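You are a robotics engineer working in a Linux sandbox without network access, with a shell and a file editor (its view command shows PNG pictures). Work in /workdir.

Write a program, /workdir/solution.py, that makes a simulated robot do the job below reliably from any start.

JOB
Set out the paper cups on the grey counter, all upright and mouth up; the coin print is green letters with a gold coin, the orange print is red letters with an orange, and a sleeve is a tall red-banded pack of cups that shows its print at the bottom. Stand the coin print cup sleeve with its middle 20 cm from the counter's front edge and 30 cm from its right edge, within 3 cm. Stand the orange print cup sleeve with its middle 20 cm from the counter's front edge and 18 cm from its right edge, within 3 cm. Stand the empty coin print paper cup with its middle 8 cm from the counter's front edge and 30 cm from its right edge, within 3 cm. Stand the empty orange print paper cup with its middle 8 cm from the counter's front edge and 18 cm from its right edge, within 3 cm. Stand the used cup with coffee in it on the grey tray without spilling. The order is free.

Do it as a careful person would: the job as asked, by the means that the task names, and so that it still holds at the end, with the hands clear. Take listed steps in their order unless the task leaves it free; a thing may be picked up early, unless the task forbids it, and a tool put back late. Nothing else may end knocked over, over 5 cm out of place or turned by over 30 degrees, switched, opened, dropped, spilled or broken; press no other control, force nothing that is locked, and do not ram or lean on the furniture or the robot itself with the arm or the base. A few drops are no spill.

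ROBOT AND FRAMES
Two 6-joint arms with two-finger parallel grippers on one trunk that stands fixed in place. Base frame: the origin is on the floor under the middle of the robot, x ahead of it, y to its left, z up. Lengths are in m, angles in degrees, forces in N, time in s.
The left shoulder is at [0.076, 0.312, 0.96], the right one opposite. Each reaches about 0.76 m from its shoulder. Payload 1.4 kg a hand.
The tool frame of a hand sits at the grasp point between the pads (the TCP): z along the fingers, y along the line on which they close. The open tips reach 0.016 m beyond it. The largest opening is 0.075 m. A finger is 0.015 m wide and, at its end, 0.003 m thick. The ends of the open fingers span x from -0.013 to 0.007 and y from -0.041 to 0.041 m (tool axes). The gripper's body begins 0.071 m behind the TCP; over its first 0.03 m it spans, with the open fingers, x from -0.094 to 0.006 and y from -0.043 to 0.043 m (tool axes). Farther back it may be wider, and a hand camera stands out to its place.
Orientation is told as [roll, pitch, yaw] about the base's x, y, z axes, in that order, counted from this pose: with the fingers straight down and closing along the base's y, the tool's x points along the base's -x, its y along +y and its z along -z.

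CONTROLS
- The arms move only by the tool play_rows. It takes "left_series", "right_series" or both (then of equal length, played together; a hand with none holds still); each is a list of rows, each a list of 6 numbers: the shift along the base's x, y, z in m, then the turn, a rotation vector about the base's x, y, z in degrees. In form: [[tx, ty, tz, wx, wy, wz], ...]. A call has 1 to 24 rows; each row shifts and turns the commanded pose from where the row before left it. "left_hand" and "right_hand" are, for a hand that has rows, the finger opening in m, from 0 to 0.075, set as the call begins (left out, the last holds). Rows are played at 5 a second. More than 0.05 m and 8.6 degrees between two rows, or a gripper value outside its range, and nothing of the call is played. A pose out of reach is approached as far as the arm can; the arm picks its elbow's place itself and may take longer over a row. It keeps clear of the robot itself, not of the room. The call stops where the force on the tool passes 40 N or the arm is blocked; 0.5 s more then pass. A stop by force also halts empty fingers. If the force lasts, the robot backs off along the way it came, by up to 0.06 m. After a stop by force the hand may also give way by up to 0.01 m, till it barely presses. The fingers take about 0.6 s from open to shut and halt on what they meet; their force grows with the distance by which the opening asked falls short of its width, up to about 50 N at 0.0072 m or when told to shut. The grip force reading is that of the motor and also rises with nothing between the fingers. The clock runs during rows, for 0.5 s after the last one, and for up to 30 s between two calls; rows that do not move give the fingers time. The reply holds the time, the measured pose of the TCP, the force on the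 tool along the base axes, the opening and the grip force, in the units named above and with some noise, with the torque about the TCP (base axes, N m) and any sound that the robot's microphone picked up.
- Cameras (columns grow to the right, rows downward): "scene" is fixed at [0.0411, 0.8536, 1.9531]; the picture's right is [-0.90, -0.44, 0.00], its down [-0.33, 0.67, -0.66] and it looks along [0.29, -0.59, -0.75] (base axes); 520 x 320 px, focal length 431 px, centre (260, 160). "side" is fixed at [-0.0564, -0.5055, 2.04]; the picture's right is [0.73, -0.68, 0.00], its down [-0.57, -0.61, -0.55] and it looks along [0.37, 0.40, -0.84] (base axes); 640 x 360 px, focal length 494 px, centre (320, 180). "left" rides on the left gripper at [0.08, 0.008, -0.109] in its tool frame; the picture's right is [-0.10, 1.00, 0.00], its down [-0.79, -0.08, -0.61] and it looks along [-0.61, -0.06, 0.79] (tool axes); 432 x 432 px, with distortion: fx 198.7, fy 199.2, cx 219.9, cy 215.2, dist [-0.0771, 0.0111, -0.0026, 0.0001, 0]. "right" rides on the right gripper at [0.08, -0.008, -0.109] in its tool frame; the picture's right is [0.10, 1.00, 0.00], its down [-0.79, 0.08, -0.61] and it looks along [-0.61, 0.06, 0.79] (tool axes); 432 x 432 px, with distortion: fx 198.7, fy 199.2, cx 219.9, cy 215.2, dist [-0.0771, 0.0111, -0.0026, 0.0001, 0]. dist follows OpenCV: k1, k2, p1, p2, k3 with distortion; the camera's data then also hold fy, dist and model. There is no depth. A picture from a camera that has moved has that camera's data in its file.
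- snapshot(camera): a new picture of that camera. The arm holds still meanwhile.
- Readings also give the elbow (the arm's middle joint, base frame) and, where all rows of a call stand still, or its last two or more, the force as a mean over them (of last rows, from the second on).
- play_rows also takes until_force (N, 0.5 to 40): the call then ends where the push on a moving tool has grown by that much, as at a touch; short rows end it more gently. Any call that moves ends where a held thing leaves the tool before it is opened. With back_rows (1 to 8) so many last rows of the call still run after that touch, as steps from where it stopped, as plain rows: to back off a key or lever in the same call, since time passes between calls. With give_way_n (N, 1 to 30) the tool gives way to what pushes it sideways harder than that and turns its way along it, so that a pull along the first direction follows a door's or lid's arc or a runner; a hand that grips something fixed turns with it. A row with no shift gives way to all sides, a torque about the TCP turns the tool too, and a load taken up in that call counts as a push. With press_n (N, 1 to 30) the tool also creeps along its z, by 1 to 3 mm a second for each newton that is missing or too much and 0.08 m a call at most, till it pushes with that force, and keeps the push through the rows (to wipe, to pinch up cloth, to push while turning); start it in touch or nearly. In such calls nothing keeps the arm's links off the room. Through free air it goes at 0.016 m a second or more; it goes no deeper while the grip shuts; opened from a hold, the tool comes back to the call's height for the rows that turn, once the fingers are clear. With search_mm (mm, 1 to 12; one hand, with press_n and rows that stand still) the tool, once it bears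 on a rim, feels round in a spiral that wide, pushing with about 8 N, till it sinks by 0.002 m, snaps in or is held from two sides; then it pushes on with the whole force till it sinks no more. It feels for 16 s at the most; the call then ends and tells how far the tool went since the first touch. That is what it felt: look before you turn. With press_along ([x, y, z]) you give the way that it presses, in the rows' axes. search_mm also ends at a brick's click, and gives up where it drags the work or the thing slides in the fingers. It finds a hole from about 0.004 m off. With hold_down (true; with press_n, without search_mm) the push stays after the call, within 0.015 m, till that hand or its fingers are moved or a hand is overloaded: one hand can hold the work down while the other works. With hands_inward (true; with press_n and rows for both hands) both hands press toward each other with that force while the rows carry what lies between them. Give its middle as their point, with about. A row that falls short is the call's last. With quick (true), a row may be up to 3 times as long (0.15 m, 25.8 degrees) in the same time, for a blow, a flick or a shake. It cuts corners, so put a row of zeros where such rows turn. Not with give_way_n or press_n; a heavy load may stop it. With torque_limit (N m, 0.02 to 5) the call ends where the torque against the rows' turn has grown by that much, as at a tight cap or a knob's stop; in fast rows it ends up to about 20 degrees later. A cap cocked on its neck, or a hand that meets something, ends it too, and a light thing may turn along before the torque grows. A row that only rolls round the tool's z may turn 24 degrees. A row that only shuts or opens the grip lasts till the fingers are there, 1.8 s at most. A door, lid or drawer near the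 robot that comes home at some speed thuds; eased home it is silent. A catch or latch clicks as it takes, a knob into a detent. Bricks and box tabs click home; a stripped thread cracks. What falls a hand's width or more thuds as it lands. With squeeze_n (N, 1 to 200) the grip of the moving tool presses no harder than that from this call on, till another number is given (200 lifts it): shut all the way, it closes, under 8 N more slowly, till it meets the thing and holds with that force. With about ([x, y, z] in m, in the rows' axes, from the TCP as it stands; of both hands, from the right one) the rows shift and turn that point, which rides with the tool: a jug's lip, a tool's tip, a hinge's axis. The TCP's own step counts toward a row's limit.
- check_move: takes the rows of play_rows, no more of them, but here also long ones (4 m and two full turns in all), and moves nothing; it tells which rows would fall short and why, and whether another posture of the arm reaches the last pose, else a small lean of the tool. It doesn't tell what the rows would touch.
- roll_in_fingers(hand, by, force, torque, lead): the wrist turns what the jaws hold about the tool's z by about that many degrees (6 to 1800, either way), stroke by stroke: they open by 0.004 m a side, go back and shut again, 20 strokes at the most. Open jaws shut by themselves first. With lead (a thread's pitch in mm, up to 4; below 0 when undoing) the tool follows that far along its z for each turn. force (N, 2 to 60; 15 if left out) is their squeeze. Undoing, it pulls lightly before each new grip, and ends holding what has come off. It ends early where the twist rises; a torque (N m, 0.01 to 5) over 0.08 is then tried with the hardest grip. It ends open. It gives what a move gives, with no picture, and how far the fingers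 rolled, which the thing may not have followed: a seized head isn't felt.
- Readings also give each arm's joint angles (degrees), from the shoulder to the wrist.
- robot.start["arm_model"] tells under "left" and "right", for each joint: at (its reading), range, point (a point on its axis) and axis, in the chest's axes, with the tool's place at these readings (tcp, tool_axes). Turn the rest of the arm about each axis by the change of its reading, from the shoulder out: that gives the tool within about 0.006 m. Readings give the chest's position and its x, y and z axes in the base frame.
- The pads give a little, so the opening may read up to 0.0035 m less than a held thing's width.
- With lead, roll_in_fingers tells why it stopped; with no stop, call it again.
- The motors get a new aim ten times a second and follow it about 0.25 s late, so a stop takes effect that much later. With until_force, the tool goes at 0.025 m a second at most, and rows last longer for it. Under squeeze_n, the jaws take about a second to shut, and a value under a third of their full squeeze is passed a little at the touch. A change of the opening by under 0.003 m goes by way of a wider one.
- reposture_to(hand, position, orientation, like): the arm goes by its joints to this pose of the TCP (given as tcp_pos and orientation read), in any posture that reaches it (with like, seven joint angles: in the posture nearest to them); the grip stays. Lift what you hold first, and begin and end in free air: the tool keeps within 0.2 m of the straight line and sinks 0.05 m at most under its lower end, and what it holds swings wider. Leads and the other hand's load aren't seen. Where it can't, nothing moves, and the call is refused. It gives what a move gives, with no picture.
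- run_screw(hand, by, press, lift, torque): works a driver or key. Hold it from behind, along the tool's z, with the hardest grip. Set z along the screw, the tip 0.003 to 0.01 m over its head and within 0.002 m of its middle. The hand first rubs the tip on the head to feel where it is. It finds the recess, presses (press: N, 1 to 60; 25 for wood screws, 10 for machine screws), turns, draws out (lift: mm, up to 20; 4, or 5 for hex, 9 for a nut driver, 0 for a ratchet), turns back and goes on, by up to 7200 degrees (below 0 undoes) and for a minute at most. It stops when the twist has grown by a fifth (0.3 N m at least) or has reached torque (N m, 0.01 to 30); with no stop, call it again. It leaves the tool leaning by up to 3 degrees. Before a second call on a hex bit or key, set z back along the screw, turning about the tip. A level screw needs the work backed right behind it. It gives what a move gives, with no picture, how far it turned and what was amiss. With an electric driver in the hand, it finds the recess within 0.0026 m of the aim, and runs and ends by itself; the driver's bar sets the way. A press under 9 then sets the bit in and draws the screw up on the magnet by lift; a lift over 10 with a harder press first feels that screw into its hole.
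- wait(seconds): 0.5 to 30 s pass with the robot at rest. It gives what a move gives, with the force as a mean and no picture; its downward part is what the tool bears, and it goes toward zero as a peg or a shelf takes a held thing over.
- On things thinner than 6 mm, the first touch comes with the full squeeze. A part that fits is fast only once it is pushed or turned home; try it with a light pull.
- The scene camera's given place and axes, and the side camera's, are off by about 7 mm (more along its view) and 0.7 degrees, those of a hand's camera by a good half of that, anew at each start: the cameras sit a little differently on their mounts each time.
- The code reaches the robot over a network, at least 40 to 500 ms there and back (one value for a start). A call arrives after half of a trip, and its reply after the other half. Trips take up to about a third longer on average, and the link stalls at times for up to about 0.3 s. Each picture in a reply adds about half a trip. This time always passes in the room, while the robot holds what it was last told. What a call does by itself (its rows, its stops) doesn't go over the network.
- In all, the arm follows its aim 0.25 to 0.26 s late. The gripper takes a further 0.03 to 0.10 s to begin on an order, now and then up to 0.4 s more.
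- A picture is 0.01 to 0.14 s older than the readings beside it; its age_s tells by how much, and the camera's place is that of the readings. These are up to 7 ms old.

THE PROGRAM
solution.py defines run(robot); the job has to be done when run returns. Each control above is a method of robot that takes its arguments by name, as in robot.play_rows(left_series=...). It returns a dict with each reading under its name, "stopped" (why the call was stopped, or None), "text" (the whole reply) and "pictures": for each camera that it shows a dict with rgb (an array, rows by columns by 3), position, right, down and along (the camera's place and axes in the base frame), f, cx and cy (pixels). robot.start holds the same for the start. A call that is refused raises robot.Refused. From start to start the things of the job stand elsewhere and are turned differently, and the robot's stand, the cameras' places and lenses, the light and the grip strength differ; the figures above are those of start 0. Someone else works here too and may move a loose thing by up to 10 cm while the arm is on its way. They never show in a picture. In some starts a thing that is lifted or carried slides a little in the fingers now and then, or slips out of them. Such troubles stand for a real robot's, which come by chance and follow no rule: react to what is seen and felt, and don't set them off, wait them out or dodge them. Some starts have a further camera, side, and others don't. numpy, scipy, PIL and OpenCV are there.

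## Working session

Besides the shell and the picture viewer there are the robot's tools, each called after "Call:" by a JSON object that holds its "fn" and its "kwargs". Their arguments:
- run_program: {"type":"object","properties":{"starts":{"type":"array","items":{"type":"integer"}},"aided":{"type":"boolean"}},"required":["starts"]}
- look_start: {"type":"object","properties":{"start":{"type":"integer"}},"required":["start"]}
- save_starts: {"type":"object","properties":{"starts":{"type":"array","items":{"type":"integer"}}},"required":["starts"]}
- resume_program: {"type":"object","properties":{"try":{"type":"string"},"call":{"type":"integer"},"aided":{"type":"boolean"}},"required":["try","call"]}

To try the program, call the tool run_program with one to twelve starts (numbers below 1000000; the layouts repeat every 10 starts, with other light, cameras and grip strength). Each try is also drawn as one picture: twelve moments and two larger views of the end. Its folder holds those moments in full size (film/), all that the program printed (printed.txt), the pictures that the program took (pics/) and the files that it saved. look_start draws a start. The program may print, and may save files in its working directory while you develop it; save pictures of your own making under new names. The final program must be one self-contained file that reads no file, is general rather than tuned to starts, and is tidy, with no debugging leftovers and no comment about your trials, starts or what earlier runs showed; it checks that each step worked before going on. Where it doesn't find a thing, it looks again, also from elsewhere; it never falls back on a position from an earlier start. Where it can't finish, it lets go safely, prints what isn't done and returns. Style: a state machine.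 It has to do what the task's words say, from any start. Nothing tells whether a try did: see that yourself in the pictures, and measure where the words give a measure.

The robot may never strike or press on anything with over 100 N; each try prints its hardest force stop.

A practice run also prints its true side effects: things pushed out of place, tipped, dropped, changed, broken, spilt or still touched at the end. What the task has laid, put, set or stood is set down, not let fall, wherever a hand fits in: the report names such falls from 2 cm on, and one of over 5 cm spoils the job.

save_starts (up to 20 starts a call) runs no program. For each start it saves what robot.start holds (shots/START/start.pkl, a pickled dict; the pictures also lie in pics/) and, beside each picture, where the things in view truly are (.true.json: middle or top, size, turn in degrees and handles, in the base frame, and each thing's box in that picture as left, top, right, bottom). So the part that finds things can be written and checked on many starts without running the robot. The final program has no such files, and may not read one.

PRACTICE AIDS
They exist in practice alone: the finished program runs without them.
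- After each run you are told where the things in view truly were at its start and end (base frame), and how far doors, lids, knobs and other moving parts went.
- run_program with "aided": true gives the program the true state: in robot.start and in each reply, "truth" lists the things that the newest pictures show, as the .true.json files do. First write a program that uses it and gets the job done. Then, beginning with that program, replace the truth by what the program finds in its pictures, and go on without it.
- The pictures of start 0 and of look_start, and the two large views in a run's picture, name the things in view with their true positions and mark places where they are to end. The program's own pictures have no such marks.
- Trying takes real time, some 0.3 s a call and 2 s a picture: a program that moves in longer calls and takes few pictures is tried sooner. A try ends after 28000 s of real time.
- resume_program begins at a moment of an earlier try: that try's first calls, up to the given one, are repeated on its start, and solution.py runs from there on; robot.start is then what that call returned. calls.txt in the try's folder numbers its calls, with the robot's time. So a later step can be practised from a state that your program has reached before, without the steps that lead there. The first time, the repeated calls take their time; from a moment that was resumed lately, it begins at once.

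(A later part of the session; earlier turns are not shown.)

```bash
cd /workdir && cat dev/p0_head.py dev/p1_kin.py dev/p2_view.py
```

```text
"""Sets out two cup sleeves and two paper cups on a counter and stands the used cup on the tray."""
import itertools
from dataclasses import dataclass, field
from enum import Enum

import cv2
import numpy as np
from scipy import ndimage
from scipy.spatial.transform import Rotation

COUNTER_Z = 0.9
UP = np.array([0.0, 0.0, 1.0])


def turn(vector):
    """Rotation matrix of a rotation vector in radians."""
    return Rotation.from_rotvec(vector).as_matrix()


def turn_of(matrix):
    """Rotation vector, in radians, of a rotation matrix."""
    return Rotation.from_matrix(matrix).as_rotvec()


def unit(v):
    return v / (np.linalg.norm(v, axis=-1, keepdims=True) + 1e-12)


def ramp(x, low, high):
    """0 at low, 1 at high, straight in between."""
    return np.clip((x - low) / (high - low), 0.0, 1.0)


# ---------------------------------------------------------------- arm geometry

UPPER_ARM, FOREARM, FOREARM_BEND, WRIST_LINK = 0.264, 0.2522, np.radians(13.76), 0.074
SHOULDER_OFFSET, WRIST_MOTOR = 0.02, 0.055
WRIST_TO_TCP = np.array([0.044, 0.0, 0.1663])
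JOINT_LIMITS = np.radians([[-140, 140], [-85, 115], [26, 172], [-85, 85], [-85, 85], [-115, 115]])
LEVEL_TOOL = np.array([[0.0, 0.0, 1.0], [0.0, 1.0, 0.0], [-1.0, 0.0, 0.0]])
DOWN_TOOL = np.diag([-1.0, 1.0, -1.0])
FINGER_BALLS = np.array([   # x, y, z and radius in the tool frame, with the fingers open
    [0.001, 0.039, 0.011, 0.006], [0.001, 0.041, -0.012, 0.007], [0.0, 0.046, -0.035, 0.008], [-0.002, 0.05, -0.057, 0.011],
    [-0.022, 0.041, -0.008, 0.006], [-0.048, 0.045, -0.035, 0.008], [-0.083, 0.05, -0.057, 0.012], [-0.044, 0.05, -0.057, 0.012],
    [-0.076, 0.026, -0.088, 0.02], [-0.012, 0.026, -0.088, 0.02]])
HAND_BALLS = np.vstack([FINGER_BALLS, FINGER_BALLS * (1, -1, 1, 1),
                        [[-0.044, 0, -0.115, 0.04], [0.03, 0, -0.12, 0.014], [0.056, 0, -0.12, 0.012], [0.082, 0, -0.122, 0.02]]])
LINK_SHARES = np.linspace(0, 1, 6)[:, None]


def about(axis, angle):
    """Rotation matrices about base axis 0, 1 or 2, for any array of angles."""
    i, j = (axis + 1) % 3, (axis + 2) % 3
    m = np.zeros(np.shape(angle) + (3, 3))
    m[..., axis, axis] = 1
    m[..., i, i] = m[..., j, j] = np.cos(angle)
    m[..., j, i] = np.sin(angle)
    m[..., i, j] = -m[..., j, i]
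    return m


def pointing(heading, dip):
    """Tool axes with the fingers aimed at this heading, this far below level, closing sideways."""
    return about(2, heading) @ about(1, dip) @ LEVEL_TOOL


def arm_points(shoulder, q):
    """Shoulder, elbow, forearm's end and wrist centre of an arm at joint angles q."""
    upper = q[..., 1]
    fore = upper + q[..., 2] - FOREARM_BEND
    link = upper + q[..., 2] + q[..., 3]
    angles = np.stack([np.full_like(upper, np.pi / 2), upper, fore, link], -1)
    lengths = np.array([SHOULDER_OFFSET, UPPER_ARM, FOREARM, WRIST_LINK])
    out, up = np.cumsum(lengths * np.sin(angles), -1), np.cumsum(lengths * np.cos(angles), -1)
    return shoulder + np.stack([out * np.cos(q[..., :1]), out * np.sin(q[..., :1]), up], -1)


def forward(shoulder, q):
    """TCP and tool axes at joint angles q."""
    dip = q[..., 1] + q[..., 2] + q[..., 3] - np.pi / 2
    axes = about(2, q[..., 0]) @ about(1, dip) @ about(2, q[..., 4]) @ LEVEL_TOOL @ about(2, q[..., 5])
    return arm_points(shoulder, q)[..., 3, :] + axes @ WRIST_TO_TCP, axes


def inverse(shoulder, tcp, axes):
    """Joint angles for a tool pose; a pose too far away gives a stretched arm."""
    wrist = tcp - axes @ WRIST_TO_TCP - shoulder
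    swing = np.arctan2(wrist[..., 1], wrist[..., 0])
    local = about(2, -swing) @ axes
    dip = np.arctan2(-local[..., 2, 2], local[..., 0, 2])
    across = np.sin(dip)[..., None] * local[..., 0, :] + np.cos(dip)[..., None] * local[..., 2, :]
    out = np.hypot(wrist[..., 0], wrist[..., 1]) - SHOULDER_OFFSET - WRIST_LINK * np.cos(dip)
    up = wrist[..., 2] + WRIST_LINK * np.sin(dip)
    bend = np.arccos(np.clip((out ** 2 + up ** 2 - UPPER_ARM ** 2 - FOREARM ** 2) / (2 * UPPER_ARM * FOREARM), -1, 1))
    lean = np.arctan2(out, up) - np.arctan2(FOREARM * np.sin(bend), UPPER_ARM + FOREARM * np.cos(bend))
    elbow = bend + FOREARM_BEND
    return np.stack([swing, lean, elbow, dip - lean - elbow + np.pi / 2, np.arcsin(np.clip(local[..., 1, 2], -1, 1)),
                     np.arctan2(across[..., 1], -across[..., 0])], -1)


def joint_room(q):
    """Angle left to the nearest joint limit; below zero where the pose is out of reach."""
    return np.minimum(q - JOINT_LIMITS[:, 0], JOINT_LIMITS[:, 1] - q).min(-1)


def robot_balls(shoulder, q):
    """Centres and radii of balls that stand for an arm and its hand; the upper arm's come first."""
    points, (tcp, axes) = arm_points(shoulder, q), forward(shoulder, q)
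    origin, elbow, end, wrist = (points[..., k, None, :] for k in range(4))
    swung, fore = about(2, q[..., 0]), q[..., 1] + q[..., 2]
    fore_top, wrist_top = (-(swung @ about(1, angle))[..., None, :, 0] for angle in (fore, fore + q[..., 3]))
    corner = elbow + FOREARM * np.sin(FOREARM_BEND) * fore_top
    hand = tcp[..., None, :] + np.einsum("...ij,nj->...ni", axes, HAND_BALLS[:, :3])
    arm = [origin + LINK_SHARES * (elbow - origin), corner + LINK_SHARES * (end - corner), wrist, wrist + WRIST_MOTOR * wrist_top]
    return np.concatenate([*arm, hand], -2), np.concatenate([[0.045] * 14, HAND_BALLS[:, 3]])


def read_pose(reply, side):
    axes = Rotation.from_euler("xyz", reply[side + "_orientation"], degrees=True).as_matrix() @ DOWN_TOOL
    return np.array(reply[side + "_tcp_pos"], float), axes


# ---------------------------------------------------------------- things and their outlines

FOOT_RADIUS, TAPER, RIM_RADIUS, RIM_BEAD = 0.0256, 0.112, 0.0365, 0.0015
CUP_HEIGHT, SLEEVE_HEIGHT = 0.079, 0.206
BAND_RADIUS, BAND_SPAN = 0.0372, (0.585, 0.835)   # the span is in shares of the sleeve's height
ANY_EDGE, DARK_INSIDE, BRIGHT_INSIDE, RED_INSIDE = range(4)
FINGER_EDGES = (   # start, end, number of points and outward direction, in the tool frame
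    ((0.006, 0.0378, 0.016), (-0.003, 0.0380, 0.016), 4, (0, -1, 0)),
    ((-0.008, 0.0377, 0.013), (-0.034, 0.0389, -0.0155), 12, (0, -1, 0)),
    ((0.007, 0.0397, 0.013), (0.007, 0.0432, -0.007), 12, (0, 1, 0)),
)
FINGER_CORNERS = np.array([   # in the tool frame, with y counted from the finger's inner face
    [0.007, 0, 0.016], [-0.005, 0, 0.016], [0.007, 0.003, 0.016], [0.007, 0.022, -0.05], [0.007, 0.023, -0.07],
    [0.007, 0.005, -0.085], [-0.094, 0.004, -0.057]])
BODY_CORNERS = [np.array(list(itertools.product(*spans))) for spans in (
    ((-0.06, 0.007), (-0.045, 0.045), (-0.085, -0.066)), ((-0.06, -0.01), (-0.027, 0.027), (-0.125, -0.085)))]


def wall_radius(height):
    return FOOT_RADIUS + TAPER * height


def level_direction(angle):
    return np.stack([np.cos(angle), np.sin(angle), np.zeros_like(angle)], -1)


def stretch(start, end, count, outward, sort=ANY_EDGE):
    """A straight piece of outline: points, tangents, outward directions and the sort of edge."""
    return (np.linspace(start, end, count), np.tile(unit(np.subtract(end, start)), (count, 1)),
            np.tile(outward, (count, 1)), np.full(count, sort))


def join(pieces):
    return [np.concatenate(part) for part in zip(*pieces)]


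def outline(eye, foot, height):
    """What an eye sees of the outline of an upright cup or sleeve, and of a sleeve's band."""
    to_eye = eye - foot
    distance, facing = max(np.hypot(*to_eye[:2]), 0.045), np.arctan2(to_eye[1], to_eye[0])
    pieces = []

    def flanks(low, high, radius, taper, count, sort=ANY_EDGE):
        half = np.arccos(np.clip((radius + taper * to_eye[2]) / distance, -1, 1))
        for out in level_direction(facing + np.array([-half, half])):
            ends = [foot + z * UP + (radius + taper * z) * out for z in (low, high)]
            pieces.append(stretch(*ends, count, out, sort))
        return half

    def arc(z, radius, angles, outward, sort=ANY_EDGE):
        out = level_direction(facing + angles)
        pieces.append((foot + z * UP + radius * out, np.cross(UP, out), np.tile(outward, (len(out), 1)),
                       np.full(len(out), sort)))

    half = flanks(0.006, 0.068, FOOT_RADIUS, TAPER, 14)
    arc(0, FOOT_RADIUS, np.linspace(-0.85, 0.85, 14) * half, -UP)
    half = np.arccos(RIM_RADIUS / distance)
    if height > 2 * CUP_HEIGHT:
        low, high = np.multiply(BAND_SPAN, height)
        flanks(CUP_HEIGHT + 0.006, low - 0.004, RIM_RADIUS - 0.0003, 0, 7)
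        flanks(low + 0.003, high - 0.003, BAND_RADIUS, 0, 10, RED_INSIDE)
        flanks(high + 0.004, height - 0.004, RIM_RADIUS - 0.0003, 0, 5)
        arc(low, BAND_RADIUS, np.linspace(-0.8, 0.8, 8) * half, -UP, RED_INSIDE)
        arc(high, BAND_RADIUS, np.linspace(-0.8, 0.8, 8) * half, UP, RED_INSIDE)
    span = np.linspace(-1, 1, 20)
    out = level_direction(facing + (np.pi + span * 1.1 * (np.pi - half) if to_eye[2] > height else span * half))
    bead = foot + (height - RIM_BEAD) * UP + (RIM_RADIUS - RIM_BEAD) * out
    outward = unit(np.cross(np.cross(UP, out), bead - eye))
    outward *= np.sign((outward * (bead - foot - (height - 0.01) * UP)).sum(-1, keepdims=True))
    pieces.append((bead + RIM_BEAD * outward, np.cross(UP, out), outward, np.full(len(out), ANY_EDGE)))
    return join(pieces)


def finger_outline():
    """Edges of the open fingers near their tips, in the tool frame."""
    pieces = []
    for sign in (-1, 1):
        mirror = np.array([1, sign, 1])
        for start, end, count, outward in FINGER_EDGES:
            pieces.append(stretch(start * mirror, end * mirror, count, outward * mirror, DARK_INSIDE))
    return join(pieces)


def crosses(eye, points, foot, height, radius):
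    """Whether the line of sight to each point runs through an upright cylinder: (anywhere, before the point)."""
    ray, to_axis = points - eye, foot[:2] - eye[:2]
    length = (ray[..., :2] ** 2).sum(-1) + 1e-9
    nearest = ray[..., :2] @ to_axis / length
    inside = radius ** 2 - to_axis @ to_axis + nearest ** 2 * length
    half = np.sqrt(np.maximum(inside, 0) / length)
    enter, leave = (eye[2] - foot[2] + (nearest + s * half) * ray[..., 2] for s in (-1, 1))
    hit = (inside > 0) & (nearest > 0) & (np.minimum(enter, leave) < height + 0.002) & (np.maximum(enter, leave) > 0)
    return hit, hit & (nearest < 1)


# ---------------------------------------------------------------- pictures

def read(image, uv):
    """Values of an image at pixel places of any shape."""
    flat = np.ascontiguousarray(uv, np.float32).reshape(-1, 2)
    padded = np.resize(flat, (-(-len(flat) // 512), 512, 2))
    values = cv2.remap(image, padded, None, cv2.INTER_LINEAR, borderMode=cv2.BORDER_REPLICATE)
    return values.reshape((-1,) + image.shape[2:])[:len(flat)].reshape(uv.shape[:-1] + image.shape[2:])


class View:
    """One picture with its lens, its pose and the colour maps that the searches read."""

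    def __init__(self, name, picture):
        self.name = name
        self.rgb = cv2.GaussianBlur(np.asarray(picture["rgb"], np.float32), (0, 0), 0.7)
        self.size = np.array(self.rgb.shape[1::-1])
        self.focal = np.array([picture["f"], picture.get("fy", picture["f"])], float)
        self.centre = np.array([picture["cx"], picture["cy"]], float)
        self.dist = np.array(picture.get("dist", np.zeros(5)), float)
        axes = np.array([picture["right"], picture["down"], picture["along"]], float).T
        self.given = np.array(picture["position"], float), Rotation.from_matrix(axes).as_matrix()
        self.eye, self.axes = self.given
        self.pivot = self.eye           # the point about which errors of the pose turn
        self.stray = np.zeros(6)        # shift and turn that belong to this picture alone
        self.joints = self.tool = None  # for a hand's camera: joint readings and true tool pose
        self.support = {}               # per outline: the share in sight and the trust in its edges
        self.blocked = np.zeros(self.rgb.shape[:2], np.float32)
        light = self.rgb.mean(2)
        channels = np.dstack([light, 0.7 * (self.rgb[..., 2] - self.rgb[..., 0]), 0.4 * (self.rgb[..., 0] - self.rgb[..., 1])])
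        level = 8 * (cv2.GaussianBlur(light, (0, 0), 4)[..., None] + 8)
        self.slope = [cv2.Sobel(channels, -1, 1, 0) / level, cv2.Sobel(channels, -1, 0, 1) / level]

    def project(self, points):
        local = (points - self.eye) @ self.axes
        depth = np.maximum(local[..., 2], 0.01)
        x, y = np.clip(local[..., 0] / depth, -5, 5), np.clip(local[..., 1] / depth, -5, 5)
        k1, k2, p1, p2, k3 = self.dist
        r = x * x + y * y
        gain = 1 + r * (k1 + r * (k2 + r * k3))
        uv = np.stack([x * gain + 2 * p1 * x * y + p2 * (r + 2 * x * x),
                       y * gain + p1 * (r + 2 * y * y) + 2 * p2 * x * y], -1)
        return np.where(local[..., 2:] > 0.01, uv * self.focal + self.centre, -1000.0)

    def shows(self, uv):
        """Whether these places lie in the picture and are not covered by the robot."""
        return np.all((uv >= 3) & (uv <= self.size - 4), -1) & (read(self.blocked, uv) < 0.5)

    def block(self, centres, radii):
        """Marks what these balls cover."""
        local = (centres - self.eye) @ self.axes
        for uv, (x, y, z), radius in zip(self.project(centres), local, radii):
            if z > 0.03 and np.hypot(x, y) < 2 * z:
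                cv2.circle(self.blocked, tuple(uv.round().astype(int).tolist()), int(self.focal[0] * (radius + 0.025) / z), 1.0, -1)

    def block_own_hand(self, opening):
        """Marks what the hand that carries this camera covers."""
        tcp, axes = self.tool
        finger = FINGER_CORNERS + (0, opening / 2, 0)
        for corners in (finger, finger * (1, -1, 1), *BODY_CORNERS):
            hull = cv2.convexHull(self.project(tcp + corners @ axes.T).round().astype(np.int32))
            cv2.fillConvexPoly(self.blocked, hull, 1.0)
            cv2.polylines(self.blocked, [hull], True, 1.0, 6)

    def read_colours(self, counter):
        """Maps of what each pixel looks like, judged against the counter's colour."""
        colour = (self.rgb + 3) / (counter + 3)
        red, green, blue = np.moveaxis(np.log(colour), -1, 0)
        self.light = colour.mean(2).astype(np.float32)
        cool = cv2.GaussianBlur(blue - red, (0, 0), 0.8)
        lit = ramp(colour.max(2), 0.3, 0.45).astype(np.float32)
        paper = ramp(cool, 0.02, 0.04) * ramp(cool, 0.35, 0.25)
        ink = ramp(np.maximum(red, green) - np.minimum(green, blue), 0.055, 0.1)
        cup = cv2.morphologyEx((np.maximum(paper, ink) * lit).astype(np.float32), cv2.MORPH_CLOSE, np.ones((3, 3)))
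        self.cup = (2 * cup - 1) * lit
        self.band = (2 * ramp(red - green, 0.4, 0.7) - 1).astype(np.float32)
        self.grey = (ramp(np.abs(cool - 0.01), 0.08, 0.05) * lit).astype(np.float32)
        self.inks = np.dstack([ramp(green - red, 0.08, 0.2) * ramp(green - blue, 0.0, 0.1) * lit,
                               ramp(red - green, 0.12, 0.3) * lit]).astype(np.float32)

    def normals(self, points, tangents, outward):
        """Pixel places of outline points and the outward normals of the outline there."""
        uv = self.project(points)
        normal = unit(self.project(points + 1e-4 * tangents) - uv)[..., ::-1] * (1, -1)
        side = ((self.project(points + 1e-4 * outward) - uv) * normal).sum(-1, keepdims=True)
        return uv, np.where(side < 0, -normal, normal)

    def edge_strength(self, uv, normal, sort):
        """Contrast across the normals at these places, and the part of it that a clean edge would have."""
        du, dv = (read(slope, uv) for slope in self.slope)
        across = du * normal[..., :1] + dv * normal[..., 1:]
        along = np.linalg.norm(du * normal[..., 1:] - dv * normal[..., :1], axis=-1)
        strength = np.choose(sort, [np.linalg.norm(across, axis=-1), across[..., 0], -across[..., 0], -across[..., 2]])
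        clean = np.maximum(strength - along, 0) ** 2
        return strength, clean / (clean + 0.012 ** 2)

    def find_edges(self, uv, normal, sort, spread):
        """Offset along each normal to the edge within about `spread` pixels, and the trust in it."""
        reach = np.ceil(2.5 * spread) + 1
        steps = np.arange(-reach, reach + 0.1, 0.5)
        strength, clean = self.edge_strength(uv[:, None] + steps[:, None] * normal[:, None], normal[:, None], sort[:, None])
        before, here, after = strength[:, :-2], strength[:, 1:-1], strength[:, 2:]
        peak = (here > before) & (here >= after)
        offset = steps[1:-1] + peak * 0.25 * (before - after) / np.minimum(before - 2 * here + after, -1e-9)
        weight = peak * clean[:, 1:-1] * np.exp(-0.5 * (offset / spread) ** 2)
        total = weight.sum(1)
        return (weight * offset).sum(1) / (total + 1e-9), total / (total + 0.15)

    def pull(self, points, normal):
        """Pixels by which each point's image moves along its normal per metre along x, y and z."""
        moved = self.project(points[:, None] + 1e-4 * np.eye(3)) - self.project(points)[:, None]
        return (moved * normal[:, None]).sum(-1) / 1e-4


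def calibrate_mount(view, tool):
    """Shift of a hand's camera, in the tool frame, that puts the open fingers where the picture shows them."""
    tcp, axes = tool
    points, tangents, outward, sort = finger_outline()
    points, tangents, outward = tcp + points @ axes.T, tangents @ axes.T, outward @ axes.T
    _, normal = view.normals(points, tangents, outward)
    steps = np.arange(-0.012, 0.0121, 0.001)
    shifts = np.array(list(itertools.product(steps, steps, steps[::3]))) @ view.axes.T
    uv = view.project(points - shifts[:, None])
    light = np.log(view.rgb.mean(2) + 8)
    contrast = np.tanh(3 * (read(light, uv + 2 * normal) - read(light, uv - 2 * normal))).mean(1)
    shift = shifts[np.argmax(contrast - 3 * np.linalg.norm(shifts, axis=1))]
    for spread in (2, 2, 1.5, 1, 1):
        offset, trust = view.find_edges(view.project(points - shift), normal, sort, spread)
        slope = -view.pull(points - shift, normal)
        weighed = slope.T * trust
        shift = shift + np.linalg.solve(weighed @ slope + np.eye(3) / 0.004 ** 2, weighed @ offset - shift / 0.004 ** 2)
    return axes.T @ shift
```

```bash
cd /workdir && cat dev/p3_world.py
```

```text
# ---------------------------------------------------------------- the world as the pictures show it

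SIDES = ("left", "right")
TRAY_HALF, TRAY_RIM, TRAY_FLOOR = np.array([0.215, 0.16]), 0.022, 0.004
EDGE_INSET = 0.004   # the counter's lit top ends this far inside its edges
WORK_AREA = ((0.24, 0.90), (-0.55, 0.62))
HAND_STRAY = np.array([0.0022] * 3 + [np.radians(0.4)] * 3)
FIXED_STRAY = np.array([0.0007] * 3 + [np.radians(0.03)] * 3)
COARSE, FINE = (4, 3, 2.5, 2, 1.5, 1.5, 1, 1), (2, 1.5, 1.5, 1, 1)


def grid(xs, ys, step):
    return np.stack(np.meshgrid(np.arange(xs[0], xs[1] + 1e-6, step), np.arange(ys[0], ys[1] + 1e-6, step)), -1).reshape(-1, 2)


def patch(middle, radius, step):
    return middle + grid((-radius, radius), (-radius, radius), step)


def at_height(xy, z):
    return np.concatenate([xy, np.broadcast_to(z, np.shape(xy)[:-1])[..., None]], -1)


def flat_turn(angle):
    return about(2, angle)[..., :2, :2]


def rectangle_room(xy, half):
    over = np.abs(xy) - half
    return -np.linalg.norm(np.maximum(over, 0), axis=-1) - np.minimum(over.max(-1), 0)


class Belief:
    """Named groups of numbers with a joint covariance; a fit moves `value`, `accept` makes it the new prior."""

    def __init__(self):
        self.index = {}
        self.mean = self.value = np.zeros(0)
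        self.cov = self.fitted = np.zeros((0, 0))

    def __getitem__(self, key):
        return self.value[self.index[key]]

    def reset(self, key, value, spread):
        if key not in self.index:
            self.index[key] = slice(len(self.mean), len(self.mean) + len(value))
            self.mean, self.value = np.append(self.mean, value), np.append(self.value, value)
            self.cov = np.pad(self.cov, (0, len(value)))
        own = self.index[key]
        self.mean[own] = self.value[own] = value
        self.cov[own], self.cov[:, own] = 0, 0
        self.cov[own, own] = spread if np.ndim(spread) == 2 else np.diag(np.square(spread))
        self.fitted = self.cov.copy()

    def loosen(self, key, spread):
        self.cov[self.index[key], self.index[key]] += np.diag(np.square(spread))

    def accept(self):
        self.mean, self.cov = self.value.copy(), self.fitted.copy()


@dataclass
class Match:
    xy: np.ndarray
    quality: float
    sight: float


@dataclass(eq=False)
class Thing:
    """A cup or a sleeve; its place and height are kept in the belief."""
    sleeve: bool
    role: str = ""
    floor: float = COUNTER_Z
    held: bool = False
    moved: bool = False   # found in a new place, where it has yet to be measured from all cameras
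    alarms: int = 0       # how often it has seemed to be gone from its place
    inks: np.ndarray = field(default_factory=lambda: np.zeros(2))   # green and red print seen
    coffee: float = 0.0


class World:
    """Cups, sleeves, counter and tray, together with the errors of the arms' readings and of the cameras."""

    def __init__(self, start):
        self.belief = Belief()
        self.things = []
        self.tray = None
        self.colour = {}
        self.shoulder, self.given_mount, self.mount = {}, {}, {}
        self.mount_shifts = {side: [] for side in SIDES}
        self.random = np.random.default_rng(0)
        for side in SIDES:
            joints = start["arm_model"][side]["point"]
            self.shoulder[side] = np.add(start["chest position"], [joints[0][0], joints[0][1], joints[1][2]])
            tcp, axes = read_pose(start, side)
            view = View(side, start["pictures"][side])
            self.given_mount[side] = axes.T @ (view.eye - tcp), axes.T @ view.axes
            self.belief.reset(side, np.zeros(9), self.arm_prior(side))
        self.fixed = sorted(name for name in start["pictures"] if name not in SIDES)
        for name in self.fixed:
            self.belief.reset(name, np.zeros(6), [0.007] * 3 + [np.radians(0.6)] * 3)

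    # --- arms: offsets of the six joints and a shift of the shoulder

    def arm_prior(self, side):
        """Joint offsets of a few degrees that leave the TCP nearly right when the fingers point down."""
        self.belief.reset(side, np.zeros(9), np.ones(9))
        cov = np.diag(np.square([*np.radians([0.7, 1.0, 1.6, 4.5, 2.2, 2.2]), 0.025, 0.012, 0.012]))
        slope = self.arm_slope(side, np.radians([0, 25, 95, 60, 0, 0]))[:3]
        return cov - cov @ slope.T @ np.linalg.inv(slope @ cov @ slope.T + 0.007 ** 2 * np.eye(3)) @ slope @ cov

    def true_pose(self, side, joints):
        """Where the tool truly is at these joint readings."""
        errors = self.belief[side]
        return forward(self.shoulder[side] + errors[6:], joints + errors[:6])

    def balls(self, side, joints):
        errors = self.belief[side]
        return robot_balls(self.shoulder[side] + errors[6:], joints + errors[:6])

    def joints_for(self, side, tcp, axes):
        """The joint readings at which the tool truly has this pose."""
        errors = self.belief[side]
        return inverse(self.shoulder[side] + errors[6:], tcp, axes) - errors[:6]

    def arm_slope(self, side, joints):
        """How the tool's shift and turn depend on the arm's errors."""
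        tcp, axes = self.true_pose(side, joints + 1e-5 * np.eye(7, 6, -1))
        change = np.hstack([tcp[1:] - tcp[0], turn_of(axes[1:] @ axes[0].T)]).T / 1e-5
        return np.hstack([change, np.eye(6, 3)])

    # --- pictures

    def view(self, name, picture, joints, openings):
        """Prepares a picture; joints and openings hold the readings of both arms."""
        view = View(name, picture)
        if name in SIDES:
            offset, lens = self.given_mount[name]
            axes = view.axes @ lens.T
            tcp = view.eye - axes @ offset
            view.joints = inverse(self.shoulder[name], tcp, axes)
            if len(self.mount_shifts[name]) < 3:
                self.mount_shifts[name].append(calibrate_mount(view, (tcp, axes)))
                self.mount[name] = offset + np.median(self.mount_shifts[name], 0), lens
        self.place(view)
        for side in SIDES:
            if side == name:
                view.block_own_hand(openings[side])
            else:
                view.block(*self.balls(side, joints[side]))
        view.read_colours(self.counter_colour(view))
        return view

    def counter_colour(self, view):
        """The colour that this picture gives to the lit counter round the known things."""
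        places = grid(*WORK_AREA, 0.01)
        if self.standing():
            distance = np.min([np.linalg.norm(places - self.xy(thing), axis=1) for thing in self.standing()], 0)
            places = places[(distance > 0.06) & (distance < 0.16)]
        spots = at_height(places, COUNTER_Z)
        colours = read(view.rgb, view.project(spots))[self.in_sight(view, spots)]
        if len(colours) > 100 or view.name not in self.colour:
            colours = colours if len(colours) > 100 else view.rgb.reshape(-1, 3)[::37]
            light = colours.mean(1)
            self.colour[view.name] = np.median(colours[light >= np.percentile(light, 65)], 0)
        return self.colour[view.name]

    def place(self, view):
        """Puts a view at its believed pose; returns how that pose depends on the belief."""
        if view.joints is None:
            errors = self.belief[view.name] + view.stray
            view.eye = view.pivot = view.given[0] + errors[:3]
            view.axes = turn(errors[3:]) @ view.given[1]
            return np.eye(6)
        tcp, axes = self.true_pose(view.name, view.joints)
        view.tool = tcp, axes = tcp + view.stray[:3], turn(view.stray[3:]) @ axes
        offset, lens = self.mount[view.name]
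        view.eye, view.axes, view.pivot = tcp + axes @ offset, axes @ lens, tcp
        return self.arm_slope(view.name, view.joints)

    def xy(self, thing):
        return self.belief[thing][:2].copy()

    def foot(self, thing):
        return at_height(self.xy(thing), thing.floor)

    def height(self, thing):
        return self.belief[thing][2]

    def standing(self):
        return [thing for thing in self.things if not thing.held]

    def put(self, thing, xy, spread):
        """Forgets where a thing was and takes it to stand near xy."""
        known = thing in self.belief.index
        height = self.height(thing) if known else SLEEVE_HEIGHT if thing.sleeve else CUP_HEIGHT
        self.belief.reset(thing, [*xy, height], [spread, spread, (0.001 if known else 0.004) if thing.sleeve else 0.0002])
        thing.floor = self.floor_at(xy)

    def in_sight(self, view, points, but=None):
        seen = view.shows(view.project(points))
        for other in self.things:
            if other is not but:
                seen &= ~crosses(view.eye, points, self.foot(other), self.height(other), BAND_RADIUS + 0.002)[1]
        return seen

    # --- counter and tray

    def on_counter(self, place):
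        """Base x and y of a place given by its distances from the counter's front and right edges."""
        counter = self.belief["counter"]
        return counter[:2] + np.asarray(place) @ flat_turn(counter[2]).T

    def from_edges(self, xy):
        counter = self.belief["counter"]
        return (xy - counter[:2]) @ flat_turn(counter[2])

    def tray_room(self, xy):
        """Distance inward from the tray's outer edge; below zero outside it."""
        return rectangle_room((xy - self.tray[:2]) @ flat_turn(self.tray[2]), TRAY_HALF)

    def floor_at(self, xy):
        return COUNTER_Z + TRAY_FLOOR * (self.tray is not None and self.tray_room(xy) > 0)

    # --- fitting outlines to edges

    def outlines(self, view):
        """For each thing and the counter: its outline and how the points move with its numbers."""
        for thing in self.standing():
            pieces = outline(view.eye, self.foot(thing), self.height(thing))
            motion = np.tile(np.eye(3), (len(pieces[0]), 1, 1))
            motion[:, 2, 2] = (pieces[0][:, 2] - thing.floor) / self.height(thing)
            yield thing, pieces, motion
        if "counter" in self.belief.index:
            spots = at_height(self.on_counter(EDGE_INSET + np.array([[0, 0.01], [0, 0.42], [0.01, 0], [0.42, 0]])), COUNTER_Z)
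            pieces = join([stretch(*spots[:2], 40, (-1, 0, 0), BRIGHT_INSIDE), stretch(*spots[2:], 40, (0, -1, 0), BRIGHT_INSIDE)])
            motion = np.tile(np.eye(3), (80, 1, 1))
            motion[:, :, 2] = np.cross(UP, pieces[0] - at_height(self.belief["counter"][:2], COUNTER_Z))
            yield "counter", pieces, motion

    def fit(self, views, spreads=FINE):
        """Moves the belief until the outlines lie on the edges in these views."""
        belief, count = self.belief, len(self.belief.mean)
        prior = np.linalg.inv(belief.cov)
        for spread in spreads:
            info, drive = np.pad(prior, (0, 6 * len(views))), np.pad(prior @ (belief.mean - belief.value), (0, 6 * len(views)))
            for k, view in enumerate(views):
                own = slice(count + 6 * k, count + 6 * k + 6)
                stiffness = (FIXED_STRAY if view.joints is None else HAND_STRAY) ** -2
                info[own, own] += np.diag(stiffness)
                drive[own] -= stiffness * view.stray
                pose_slope = self.place(view)
                view.support = {}
                for key, (points, tangents, outward, sort), motion in self.outlines(view):
                    seen = self.in_sight(view, points, key)
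                    if seen.sum() < 8:
                        continue
                    points = points[seen]
                    uv, normal = view.normals(points, tangents[seen], outward[seen])
                    offset, trust = view.find_edges(uv, normal, sort[seen], spread)
                    view.support[key] = seen.mean(), trust.mean()
                    pull = view.pull(points, normal)
                    slope = np.zeros((len(points), len(drive)))
                    slope[:, own] = -np.hstack([pull, np.cross(points - view.pivot, pull)])
                    slope[:, belief.index[view.name]] = slope[:, own] @ pose_slope
                    slope[:, belief.index[key]] = np.einsum("ni,nij->nj", pull, motion[seen])
                    weighed = slope.T * trust / (1.5 * spread) ** 2
                    info += weighed @ slope
                    drive += weighed @ offset
            cov = np.linalg.inv(info)
            step = cov @ drive
            belief.value, belief.fitted = belief.value + step[:count], cov[:count, :count]
            for view, change in zip(views, step[count:].reshape(-1, 6)):
                view.stray = view.stray + change
        for view in views:
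            self.place(view)

    # --- searching by colour

    @staticmethod
    def probes(eye, feet, sleeve):
        """Points on and beside things at these places: (points, weight, whether they test the band's red)."""
        ahead = unit((feet - eye) * (1, 1, 0))[:, None]
        aside = np.cross(UP, ahead)

        def spots(offsets):
            offsets = np.array(list(offsets))
            return feet[:, None] + offsets[:, :1] * ahead + offsets[:, 1:2] * aside + offsets[:, 2:] * UP

        def hoops(heights, radius, angles):
            return spots((-radius(z) * np.cos(a), radius(z) * np.sin(a), z) for z in heights for a in np.radians(angles))

        def beside(heights, radius):
            return spots((0, s * radius(z), z) for z in heights for s in (-1, 1))

        front = (-90, -40, 0, 40, 90)
        groups = [(hoops((0.006, 0.024, 0.042, 0.06), lambda z: 0.88 * wall_radius(z), front), 0.5 if sleeve else 0.7, False),
                  (beside((0.015, 0.04, 0.065), lambda z: 1.3 * wall_radius(z)), -0.15, False)]
        if sleeve:
            groups += [(hoops((0.128, 0.146, 0.164), lambda z: 0.88 * BAND_RADIUS, front), 0.5, True),
                       (beside((0.135, 0.155), lambda z: 1.3 * BAND_RADIUS), -0.15, True)]
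        else:
            groups.append((hoops((0.074,), lambda z: 0.85 * RIM_RADIUS, range(0, 360, 45)), 0.3, False))
        return groups

    def cover(self, view, but=None):
        """Distance to the known things at each pixel; zero where their own paper or band explains the colour."""
        depth = np.full(view.blocked.shape, 9.0, np.float32)
        hoop = level_direction(np.linspace(0, 2 * np.pi, 16, endpoint=False))
        parts = []
        for thing in self.things:
            if thing is not but:
                foot, top = self.foot(thing), self.height(thing)
                parts.append((0.0, foot, (0, FOOT_RADIUS), (CUP_HEIGHT, RIM_RADIUS)))
                if thing.sleeve:
                    parts.append((np.hypot(*(foot - view.eye)[:2]), foot, (CUP_HEIGHT, BAND_RADIUS), (top, BAND_RADIUS)))
                    parts.append((0.0, foot, *((share * top, BAND_RADIUS) for share in BAND_SPAN)))
        for distance, foot, *ends in sorted(parts, key=lambda part: -part[0]):
            uv = view.project(np.vstack([foot + z * UP + (radius + 0.002) * hoop for z, radius in ends]))
            if uv.min() > -999:
                cv2.fillConvexPoly(depth, cv2.convexHull(np.clip(uv, -2000, 2000).round().astype(np.int32)), float(distance))
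        return depth

    def likeness(self, view, places, thing):
        """How much this view shows such a thing at each place (1 fully, below 0 not), and the share of it in sight."""
        feet, depth = at_height(places, thing.floor), self.cover(view, thing)
        distance = np.linalg.norm(places - view.eye[:2], axis=1)[:, None]
        score = share = 0
        for points, weight, band in self.probes(view.eye, feet, thing.sleeve):
            uv = view.project(points)
            free = view.shows(uv) & (read(depth, uv) > distance)
            value = read(view.band if band else view.cup, uv)
            score = score + weight * ((value if weight > 0 else np.maximum(value, 0)) * free).mean(1)
            share = share + max(weight, 0) * free.mean(1)
        return score, share

    def sharpness(self, view, places, thing):
        """How well such a thing's outline lies on edges at each of these close places, and the share in sight."""
        middle = places.mean(0)
        height = self.height(thing) if thing in self.things else SLEEVE_HEIGHT if thing.sleeve else CUP_HEIGHT
        points, tangents, outward, sort = outline(view.eye, at_height(middle, self.floor_at(middle)), height)
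        seen = self.in_sight(view, points, thing)
        if not seen.any():
            return np.zeros(len(places)), 0.0
        normal = view.normals(points[seen], tangents[seen], outward[seen])[1]
        uv = view.project(points[seen] + at_height(places - middle, 0.0)[:, None])
        return view.edge_strength(uv, normal, sort[seen])[1].mean(1), seen.mean()

    def match(self, views, thing, xy, radius=0.012):
        """The best place for the thing close to xy, how good it looks there, and in how many views' worth."""
        places = patch(xy, radius, 0.0015)
        total, quality, sight = np.zeros(len(places)), 0.0, 0.0
        for view in views:
            edges, share = self.sharpness(view, places, thing)
            if share > 0.2:
                score = 0.4 * self.likeness(view, places, thing)[0] + 2 * (edges - 0.3) * share
                total, quality, sight = total + score, quality + score.max(), sight + share
        return Match(places[np.argmax(total)], quality / (sight + 0.15), sight)

    def search(self, views, thing, places):
        """The best match for the thing at any of these places."""
        for other in self.standing():
            if other is not thing:
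                places = places[np.linalg.norm(places - self.xy(other), axis=1) > 0.062]
        score = sum(self.likeness(view, places, thing)[0] for view in views)
        matches = []
        for _ in range(6):
            best = places[np.argmax(score)]
            matches.append(self.match(views, thing, best))
            score[np.linalg.norm(places - best, axis=1) < 0.025] = -np.inf
        return max(matches, key=lambda match: match.quality)

    def align(self, view):
        """Coarse search, within the doubt about a view's pose, for the pose that puts the things on their colours."""
        groups = [group for thing in self.standing() for group in self.probes(view.eye, self.foot(thing)[None], thing.sleeve)]
        slope, own = self.place(view), self.belief.index[view.name]
        doubt = 1.5 * slope @ self.belief.fitted[own, own] @ slope.T + np.diag(2 * (HAND_STRAY if view.name in SIDES else FIXED_STRAY) ** 2)
        cov, stiffness = doubt, np.linalg.inv(doubt)
        for blur, count in ((5, 1500), (4, 500), (3, 300), (2, 300), (1.5, 300)):
            maps = [cv2.GaussianBlur(np.maximum(image, 0), (0, 0), blur) for image in (view.cup, view.band)]
            tries = self.random.multivariate_normal(np.zeros(6), cov, count)
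            total = view.stray + tries
            score = -0.01 * np.einsum("ni,ij,nj->n", total, stiffness, total)
            for points, weight, band in groups:
                moved = (points - view.pivot - tries[:, None, :3]) @ turn(tries[:, 3:]) + view.pivot
                uv = view.project(moved)
                score += weight * (1 + band) * ((read(maps[band], uv) - 0.3) * view.shows(uv)).mean(1)
            best = tries[np.argsort(-score)[:20]]
            view.stray = view.stray + best.mean(0)
            cov = 1.5 * np.cov(best.T) + 0.003 * doubt
            self.place(view)
```

```bash
cd /workdir && cat dev/p3b_find.py dev/p5_arms.py
```

```text
# ---------------------------------------------------------------- finding and following things

COFFEE = "used cup"
PLAIN, CLEAR, FAINT = 0.85, 0.72, 0.12   # qualities of a match: beyond doubt, good enough, and no match
IN_SIGHT = 0.45                          # so much of an outline has to be in sight for a match to count
NUDGE = 0.13                             # how far from its last place a thing is looked for
MOST_ALARMS = 4                          # a thing that seems to move more often is judged only from all cameras together
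PLAY = 0.003                             # a held thing's rim is this much wider than the opening reads


class Scene(World):
    """The world together with the searches that fill it and keep it up to date."""

    def discover(self, views):
        """Searches the work area afresh for two sleeves and three cups; what shows poorly is left out."""
        self.things = []
        for sleeve in (True, True, False, False, False):
            thing = Thing(sleeve)
            match = self.search(views, thing, grid(*WORK_AREA, 0.008))
            if match.quality > CLEAR and match.sight > 0.5:
                self.things.append(thing)
                self.put(thing, match.xy, 0.03)

    def edge_line(self, views, origin, yaws, outward, span):
        """The best of the counter edges at these yaws: its distance out from the origin, its yaw and its score."""
        distances = np.arange(0.03, 0.36, 0.002)
        out = level_direction(yaws + outward)[:, None, None]
        along = np.cross(UP, out)
        points = at_height(origin, COUNTER_Z) + distances[:, None, None] * out + np.linspace(*span, 30)[:, None] * along
        total = 0
        for view in views:
            uv, normal = view.normals(points, along, out)
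            inside = ramp(read(view.light, view.project(points - 0.015 * out)), 0.5, 0.75)
            score = ((view.edge_strength(uv, normal, BRIGHT_INSIDE)[1] * inside - 0.2) * self.in_sight(view, points)).mean(-1)
            total = total + ndimage.maximum_filter1d(score, 3) + 0.2 * score
        k, i = np.unravel_index(np.argmax(total), total.shape)
        return distances[i], yaws[k], total[k, i]

    def find_counter(self, views):
        """Finds the counter's front and right edges, outward from the things; returns whether both are plain."""
        places = np.array([self.xy(thing) for thing in self.things])
        origin = places.min(0) + 0.02
        ahead, yaw, front = self.edge_line(views, origin, np.radians(np.arange(-8, 8.1, 0.5)), np.pi, (-0.33, 0.0))
        aside, _, right = self.edge_line(views, origin, yaw + np.radians([-1, 0, 1]), -np.pi / 2, (0.02 - ahead, 0.36 - ahead))
        self.belief.reset("counter", [*(origin - flat_turn(yaw) @ (ahead, aside)), yaw], [0.02, 0.02, 0.05])
        return min(front, right) > 0.5

    def tray_scores(self, views):
        """Poses of the tray (x, y and yaw) and how well each fits a dull grey rectangle on the lighter counter."""
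        step, yaws = 0.01, np.radians(np.arange(-20, 20.1, 2))
        places = grid((0.2, 0.95), (-0.3, 0.95), step)
        spots, dull, sight = np.array([at_height(places, COUNTER_Z + z) for z in (0, TRAY_RIM)]), 0.0, 0.0
        for view in views:
            uv, seen = view.project(spots), self.in_sight(view, spots).all(0)
            dull = dull + seen * (read(view.grey, uv) * (2 * ramp(read(view.light, uv), 0.9, 0.72) - 1)).min(0)
            sight = sight + seen
        dull = (dull / (sight + 0.3) * (self.from_edges(places).min(1) > 0.01)).reshape(np.unique(places[:, 1]).size, -1)
        stencil, scores = patch(np.zeros(2), 30 * step, step), []
        for yaw in yaws:
            room = rectangle_room(stencil @ flat_turn(yaw), TRAY_HALF)
            weight = np.where(room > 0, 1 + 2 * (room < 0.04), -3.0 * (room > -0.04)).reshape(61, 61)
            scores.append(cv2.filter2D(dull, -1, weight / np.abs(weight).sum(), borderType=cv2.BORDER_CONSTANT))
        return np.vstack([at_height(places, yaw) for yaw in yaws]), np.ravel(scores)

    def find_tray(self, views):
        """Finds the tray; returns whether it is plain."""
        poses, scores = self.tray_scores(views)
        self.tray = poses[np.argmax(scores)] if scores.max() > 0.35 else None
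        return self.tray is not None

    def read_prints(self, view):
        """Adds what this view shows of each thing's inks and of dark coffee in its mouth."""
        for thing in self.standing():
            if view.support.get(thing, (0, 0))[1] > 0.55:
                foot = self.foot(thing)
                facing = np.arctan2(*(view.eye - foot)[1::-1])
                heights = np.linspace(0.038, 0.057, 8)[:, None, None]
                wall = foot + heights * UP + wall_radius(heights) * level_direction(facing + np.linspace(-1.1, 1.1, 30))
                sharp = min(view.focal[0] / np.linalg.norm(view.eye - foot) / 600, 1.0) ** 2
                inks = read(view.inks, view.project(wall)) * self.in_sight(view, wall, thing)[..., None]
                thing.inks += sharp * inks.mean((0, 1))
                mouth = at_height(patch(foot[:2], 0.02, 0.004), thing.floor + CUP_HEIGHT)
                dark = ramp(read(view.light, view.project(mouth)), 0.4, 0.25) * self.in_sight(view, mouth, thing)
                thing.coffee = max(thing.coffee, dark.mean())

    def name_things(self):
        """Gives each thing its role, by the coffee and the green ink seen; returns whether that is beyond doubt."""
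        def green(thing):
            return thing.inks[0] / (thing.inks.sum() + 0.01)

        used, *cups = sorted((thing for thing in self.things if not thing.sleeve), key=lambda thing: -thing.coffee)
        used.role, sure = COFFEE, used.coffee > cups[0].coffee + 0.15
        for kind, pair in (("cup", cups), ("sleeve", [thing for thing in self.things if thing.sleeve])):
            orange, coin = sorted(pair, key=green)
            orange.role, coin.role = "orange " + kind, "coin " + kind
            sure &= green(coin) > 2 * green(orange) + 0.1
        return sure

    def survey(self, views):
        """Works out the whole layout from these views; returns what could not be made out, or None."""
        for count, view in enumerate(views, 1):
            if count > 1:
                self.align(view)
            self.fit(views[:count], COARSE)
        self.discover(views)
        self.fit(views, COARSE)
        if len(self.things) < 5 or sum(thing.sleeve for thing in self.things) != 2:
            return "two upright sleeves and three upright cups"
        if not self.find_counter(views):
            return "the counter's edges"
        self.fit(views, COARSE)
        if not self.find_tray(views):
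            return "the tray"
        for thing in self.things:
            self.put(thing, self.xy(thing), 0.03)
        self.fit(views)
        for view in views:
            self.read_prints(view)
        return None if self.name_things() else "the prints and the coffee"

    def presence(self, views, thing):
        """How the thing shows at its place, and the views that count for it: not those that graze the counter from afar."""
        xy = self.xy(thing)
        views = [view for view in views if view.eye[2] > COUNTER_Z + 0.12 or np.linalg.norm(view.eye[:2] - xy) < 0.28]
        return self.match(views, thing, xy, radius=0.003), views

    def shift_of(self, views, thing):
        """Checks a thing's place; where it has gone, takes on the new one. Returns how far, inf if it is lost."""
        old, (here, views) = self.xy(thing), self.presence(views, thing)
        if here.sight == 0 or here.quality > PLAIN:
            return 0.0
        there = self.search(views, thing, patch(old, NUDGE, 0.006))
        if there.sight > IN_SIGHT and there.quality > max(PLAIN, here.quality + 0.4):
            self.put(thing, there.xy, 0.01)
            thing.alarms, thing.moved = thing.alarms + 1, True
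            return np.linalg.norm(there.xy - old)
        if here.sight > IN_SIGHT and here.quality < FAINT:
            thing.alarms += 1
            return np.inf
        return 0.0

    def tray_shift(self, views):
        """Checks the tray's place; where it has gone, takes on the new one. Returns how far."""
        poses, scores = self.tray_scores(views)
        distances, best = np.linalg.norm(poses[:, :2] - self.tray[:2], axis=1), np.argmax(scores)
        if scores[best] < max(0.25, scores[distances < 0.016].max() + 0.05):
            return 0.0
        self.tray = poses[best]
        return distances[best]

    def settle(self, views):
        """Fits new views with and without a coarse search first, and keeps what puts more outline on edges."""
        fits = []
        for search in (True, False):
            self.belief.value = self.belief.mean.copy()
            for view in views:
                view.stray = np.zeros(6)
                if search and view.name in SIDES:
                    self.align(view)
            self.fit(views, COARSE)
            support = sum(share * (trust - 0.3) for view in views for share, trust in view.support.values())
            fits.append((support, self.belief.value, [view.stray for view in views]))
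        _, self.belief.value, strays = max(fits, key=lambda fit: fit[0])
        for view, stray in zip(views, strays):
            view.stray = stray
        self.fit(views, FINE[-1:])

    def track(self, views):
        """Takes in new views; returns the farthest that a thing has been moved, inf if one is lost."""
        self.settle(views)
        watched = [thing for thing in self.standing() if thing.alarms < MOST_ALARMS or len(views) > 2]
        watched.sort(key=lambda thing: self.presence(views, thing)[0].quality)
        shift = max([self.tray_shift(views)] + [self.shift_of(views, thing) for thing in watched])
        if shift:
            self.fit(views, COARSE)
        self.belief.accept()
        return shift

    def hold(self, thing, foot):
        """Takes a thing to be in a hand, with its foot at this point."""
        self.put(thing, foot[:2], 0.01)
        thing.floor, thing.held = foot[2], True

    def find_held(self, view, thing, opening):
        """Where the foot of the thing in this view's hand is, and how clearly its outline shows there."""
        foot, across = self.foot(thing), view.tool[1][:, 1]
        frame = np.array([np.cross(across, UP), across, UP])
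        squash = max(1 - (opening + PLAY) / (2 * RIM_RADIUS), 0)   # the fingers press a cup oval
        for spans, step in ((((-15, 15), (-5, 5), (-45, 10)), 1.25), (((-2, 2),) * 3, 0.5)):
            points, tangents, outward, sort = outline(view.eye, foot, self.height(thing))
            points = points - squash * np.outer((points - foot) @ across, across)
            seen = view.shows(view.project(points))
            normal = view.normals(points[seen], tangents[seen], outward[seen])[1]
            shifts = np.array(list(itertools.product(*(np.arange(low, high + 0.1, step) for low, high in spans)))) @ frame / 1000
            uv = view.project(points[seen] + shifts[:, None])
            score = (view.edge_strength(uv, normal, sort[seen])[1] * view.shows(uv)).sum(1) / max(seen.sum(), 20)
            best = np.argmax(score - 4 * np.linalg.norm(shifts, axis=1))
            foot = foot + shifts[best]
        return foot, score[best]


# ---------------------------------------------------------------- moving the arms

BACKLASH = np.radians([0.22, 0.22, 0.45, 0.42, 0.32, 0.23])   # by this much friction holds each joint behind its aim
STRETCHED_BACKLASH = np.radians([0, 0.72, 0.1, 0, 0, 0])      # and by this much more on a stretched arm
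TAKE_UP, MOST_LEAD = np.radians(0.15), np.radians(2)
FAST, STEADY, SLOW, CREEP = 0.04, 0.018, 0.01, 0.005     # paces in m a row
TURN_PER_METRE = np.radians(190)
OPEN, SHUT = 0.075, 0.045
NIP, NIP_SQUEEZE = 0.0028, 25


class Stopped(Exception):
    """A move was cut short."""


class Arms:
    """Moves the arms along joint paths, leading each joint by what friction and load hold it back."""

    def __init__(self, robot, world):
        self.robot, self.world, self.reply = robot, world, robot.start
        self.aim = self.readings()
        self.lead = {side: np.zeros(6) for side in SIDES}
        self.stray = {side: np.zeros(6) for side in SIDES}   # what each hand's last picture adds to the arm's model

    def joints(self, side):
        return inverse(self.world.shoulder[side], *read_pose(self.reply, side))

    def readings(self):
        return {side: self.joints(side) for side in SIDES}

    def width(self, side):
        return self.reply[side + "_gripper_width"]

    def is_open(self, side):
        return self.width(side) > OPEN - 0.002 and self.reply[side + "_grasp_force"] < 3

    def pose(self, side):
        tcp, axes = self.world.true_pose(side, self.joints(side))
        return tcp + self.stray[side][:3], turn(self.stray[side][3:]) @ axes

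    def joints_for(self, side, tcp, axes):
        return self.world.joints_for(side, tcp - self.stray[side][:3], turn(-self.stray[side][3:]) @ axes)

    def play(self, side, rows, **options):
        for first in range(0, len(rows), 24):
            self.reply = self.robot.play_rows(**{side + "_series": rows[first:first + 24]}, **options)
            if self.reply["stopped"] or "out of reach" in self.reply["text"]:
                self.aim[side] = self.joints(side)
                raise Stopped(self.reply["stopped"] or "out of reach")

    def rest(self):
        self.reply = self.robot.wait(seconds=1.0)

    def set_fingers(self, side, width, **options):
        self.play(side, [[0.0] * 6] * 7, **{side + "_hand": width}, **options)

    def open_fingers(self, side):
        """Opens a hand. It does not stir for an order close to its opening, so a very wide hold is nipped tighter first."""
        for _ in range(5):
            self.set_fingers(side, OPEN)
            if self.is_open(side):
                return
            if self.width(side) > OPEN - 0.0035:
                self.set_fingers(side, self.width(side) - NIP, squeeze_n=NIP_SQUEEZE)
        raise Stopped("the fingers did not open")

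    def follow(self, side, path, pace):
        """Goes through these joint readings, starting and ending softly."""
        corners = np.vstack([self.joints(side), path])
        wanted = np.vstack([*np.linspace(corners[:-1], corners[1:], 25, endpoint=False, axis=1), corners[-1]])
        reach = np.linalg.norm(forward(0, wanted[1:])[0][:, :2], axis=1, keepdims=True)
        backlashes = BACKLASH + ramp(reach, 0.27, 0.62) * STRETCHED_BACKLASH
        lag, aims = self.aim[side] - wanted[0], [self.aim[side]]
        for step, joints, backlash in zip(np.diff(wanted, axis=0), wanted[1:], backlashes):
            lag = lag + (self.lead[side] + backlash * np.sign(step) - lag) * (1 - np.exp(-np.abs(step) / TAKE_UP))
            aims.append(joints + lag)
        steps = self.rows(side, np.array(aims))
        lengths = np.maximum(np.linalg.norm(steps[:, :3], axis=1), np.radians(np.linalg.norm(steps[:, 3:], axis=1)) / TURN_PER_METRE)
        distance = np.concatenate([[0], np.cumsum(lengths + 1e-9)])
        time = np.linspace(0, 2 * np.pi, int(1.35 * distance[-1] / pace) + 2)
        marks = distance[-1] * (time - 0.4 * np.sin(time)) / (2 * np.pi)
        self.aim[side] = aims[-1]
        self.play(side, self.rows(side, np.transpose([np.interp(marks, distance, aim) for aim in np.transpose(aims)])).tolist())
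        self.lead[side] = np.clip(self.lead[side] + 0.6 * (wanted[-1] - self.joints(side)), -MOST_LEAD, MOST_LEAD)

    def rows(self, side, aims):
        tcp, axes = forward(self.world.shoulder[side], aims)
        return np.hstack([np.diff(tcp, axis=0), np.degrees(turn_of(axes[1:] @ axes[:-1].transpose(0, 2, 1)))])

    def line(self, side, tcp, axes, pace, within=np.inf):
        """Goes straight to a true pose, with a few more tries while the TCP misses it by more than `within`."""
        shares = np.linspace(0, 1, 5)[1:, None]
        for _ in range(4):
            start, turned = self.pose(side)
            poses = start + shares * (tcp - start), turn(shares * turn_of(axes @ turned.T)) @ turned
            self.follow(side, self.joints_for(side, *poses), pace)
            if np.linalg.norm(self.pose(side)[0] - tcp) < within:
                return
```

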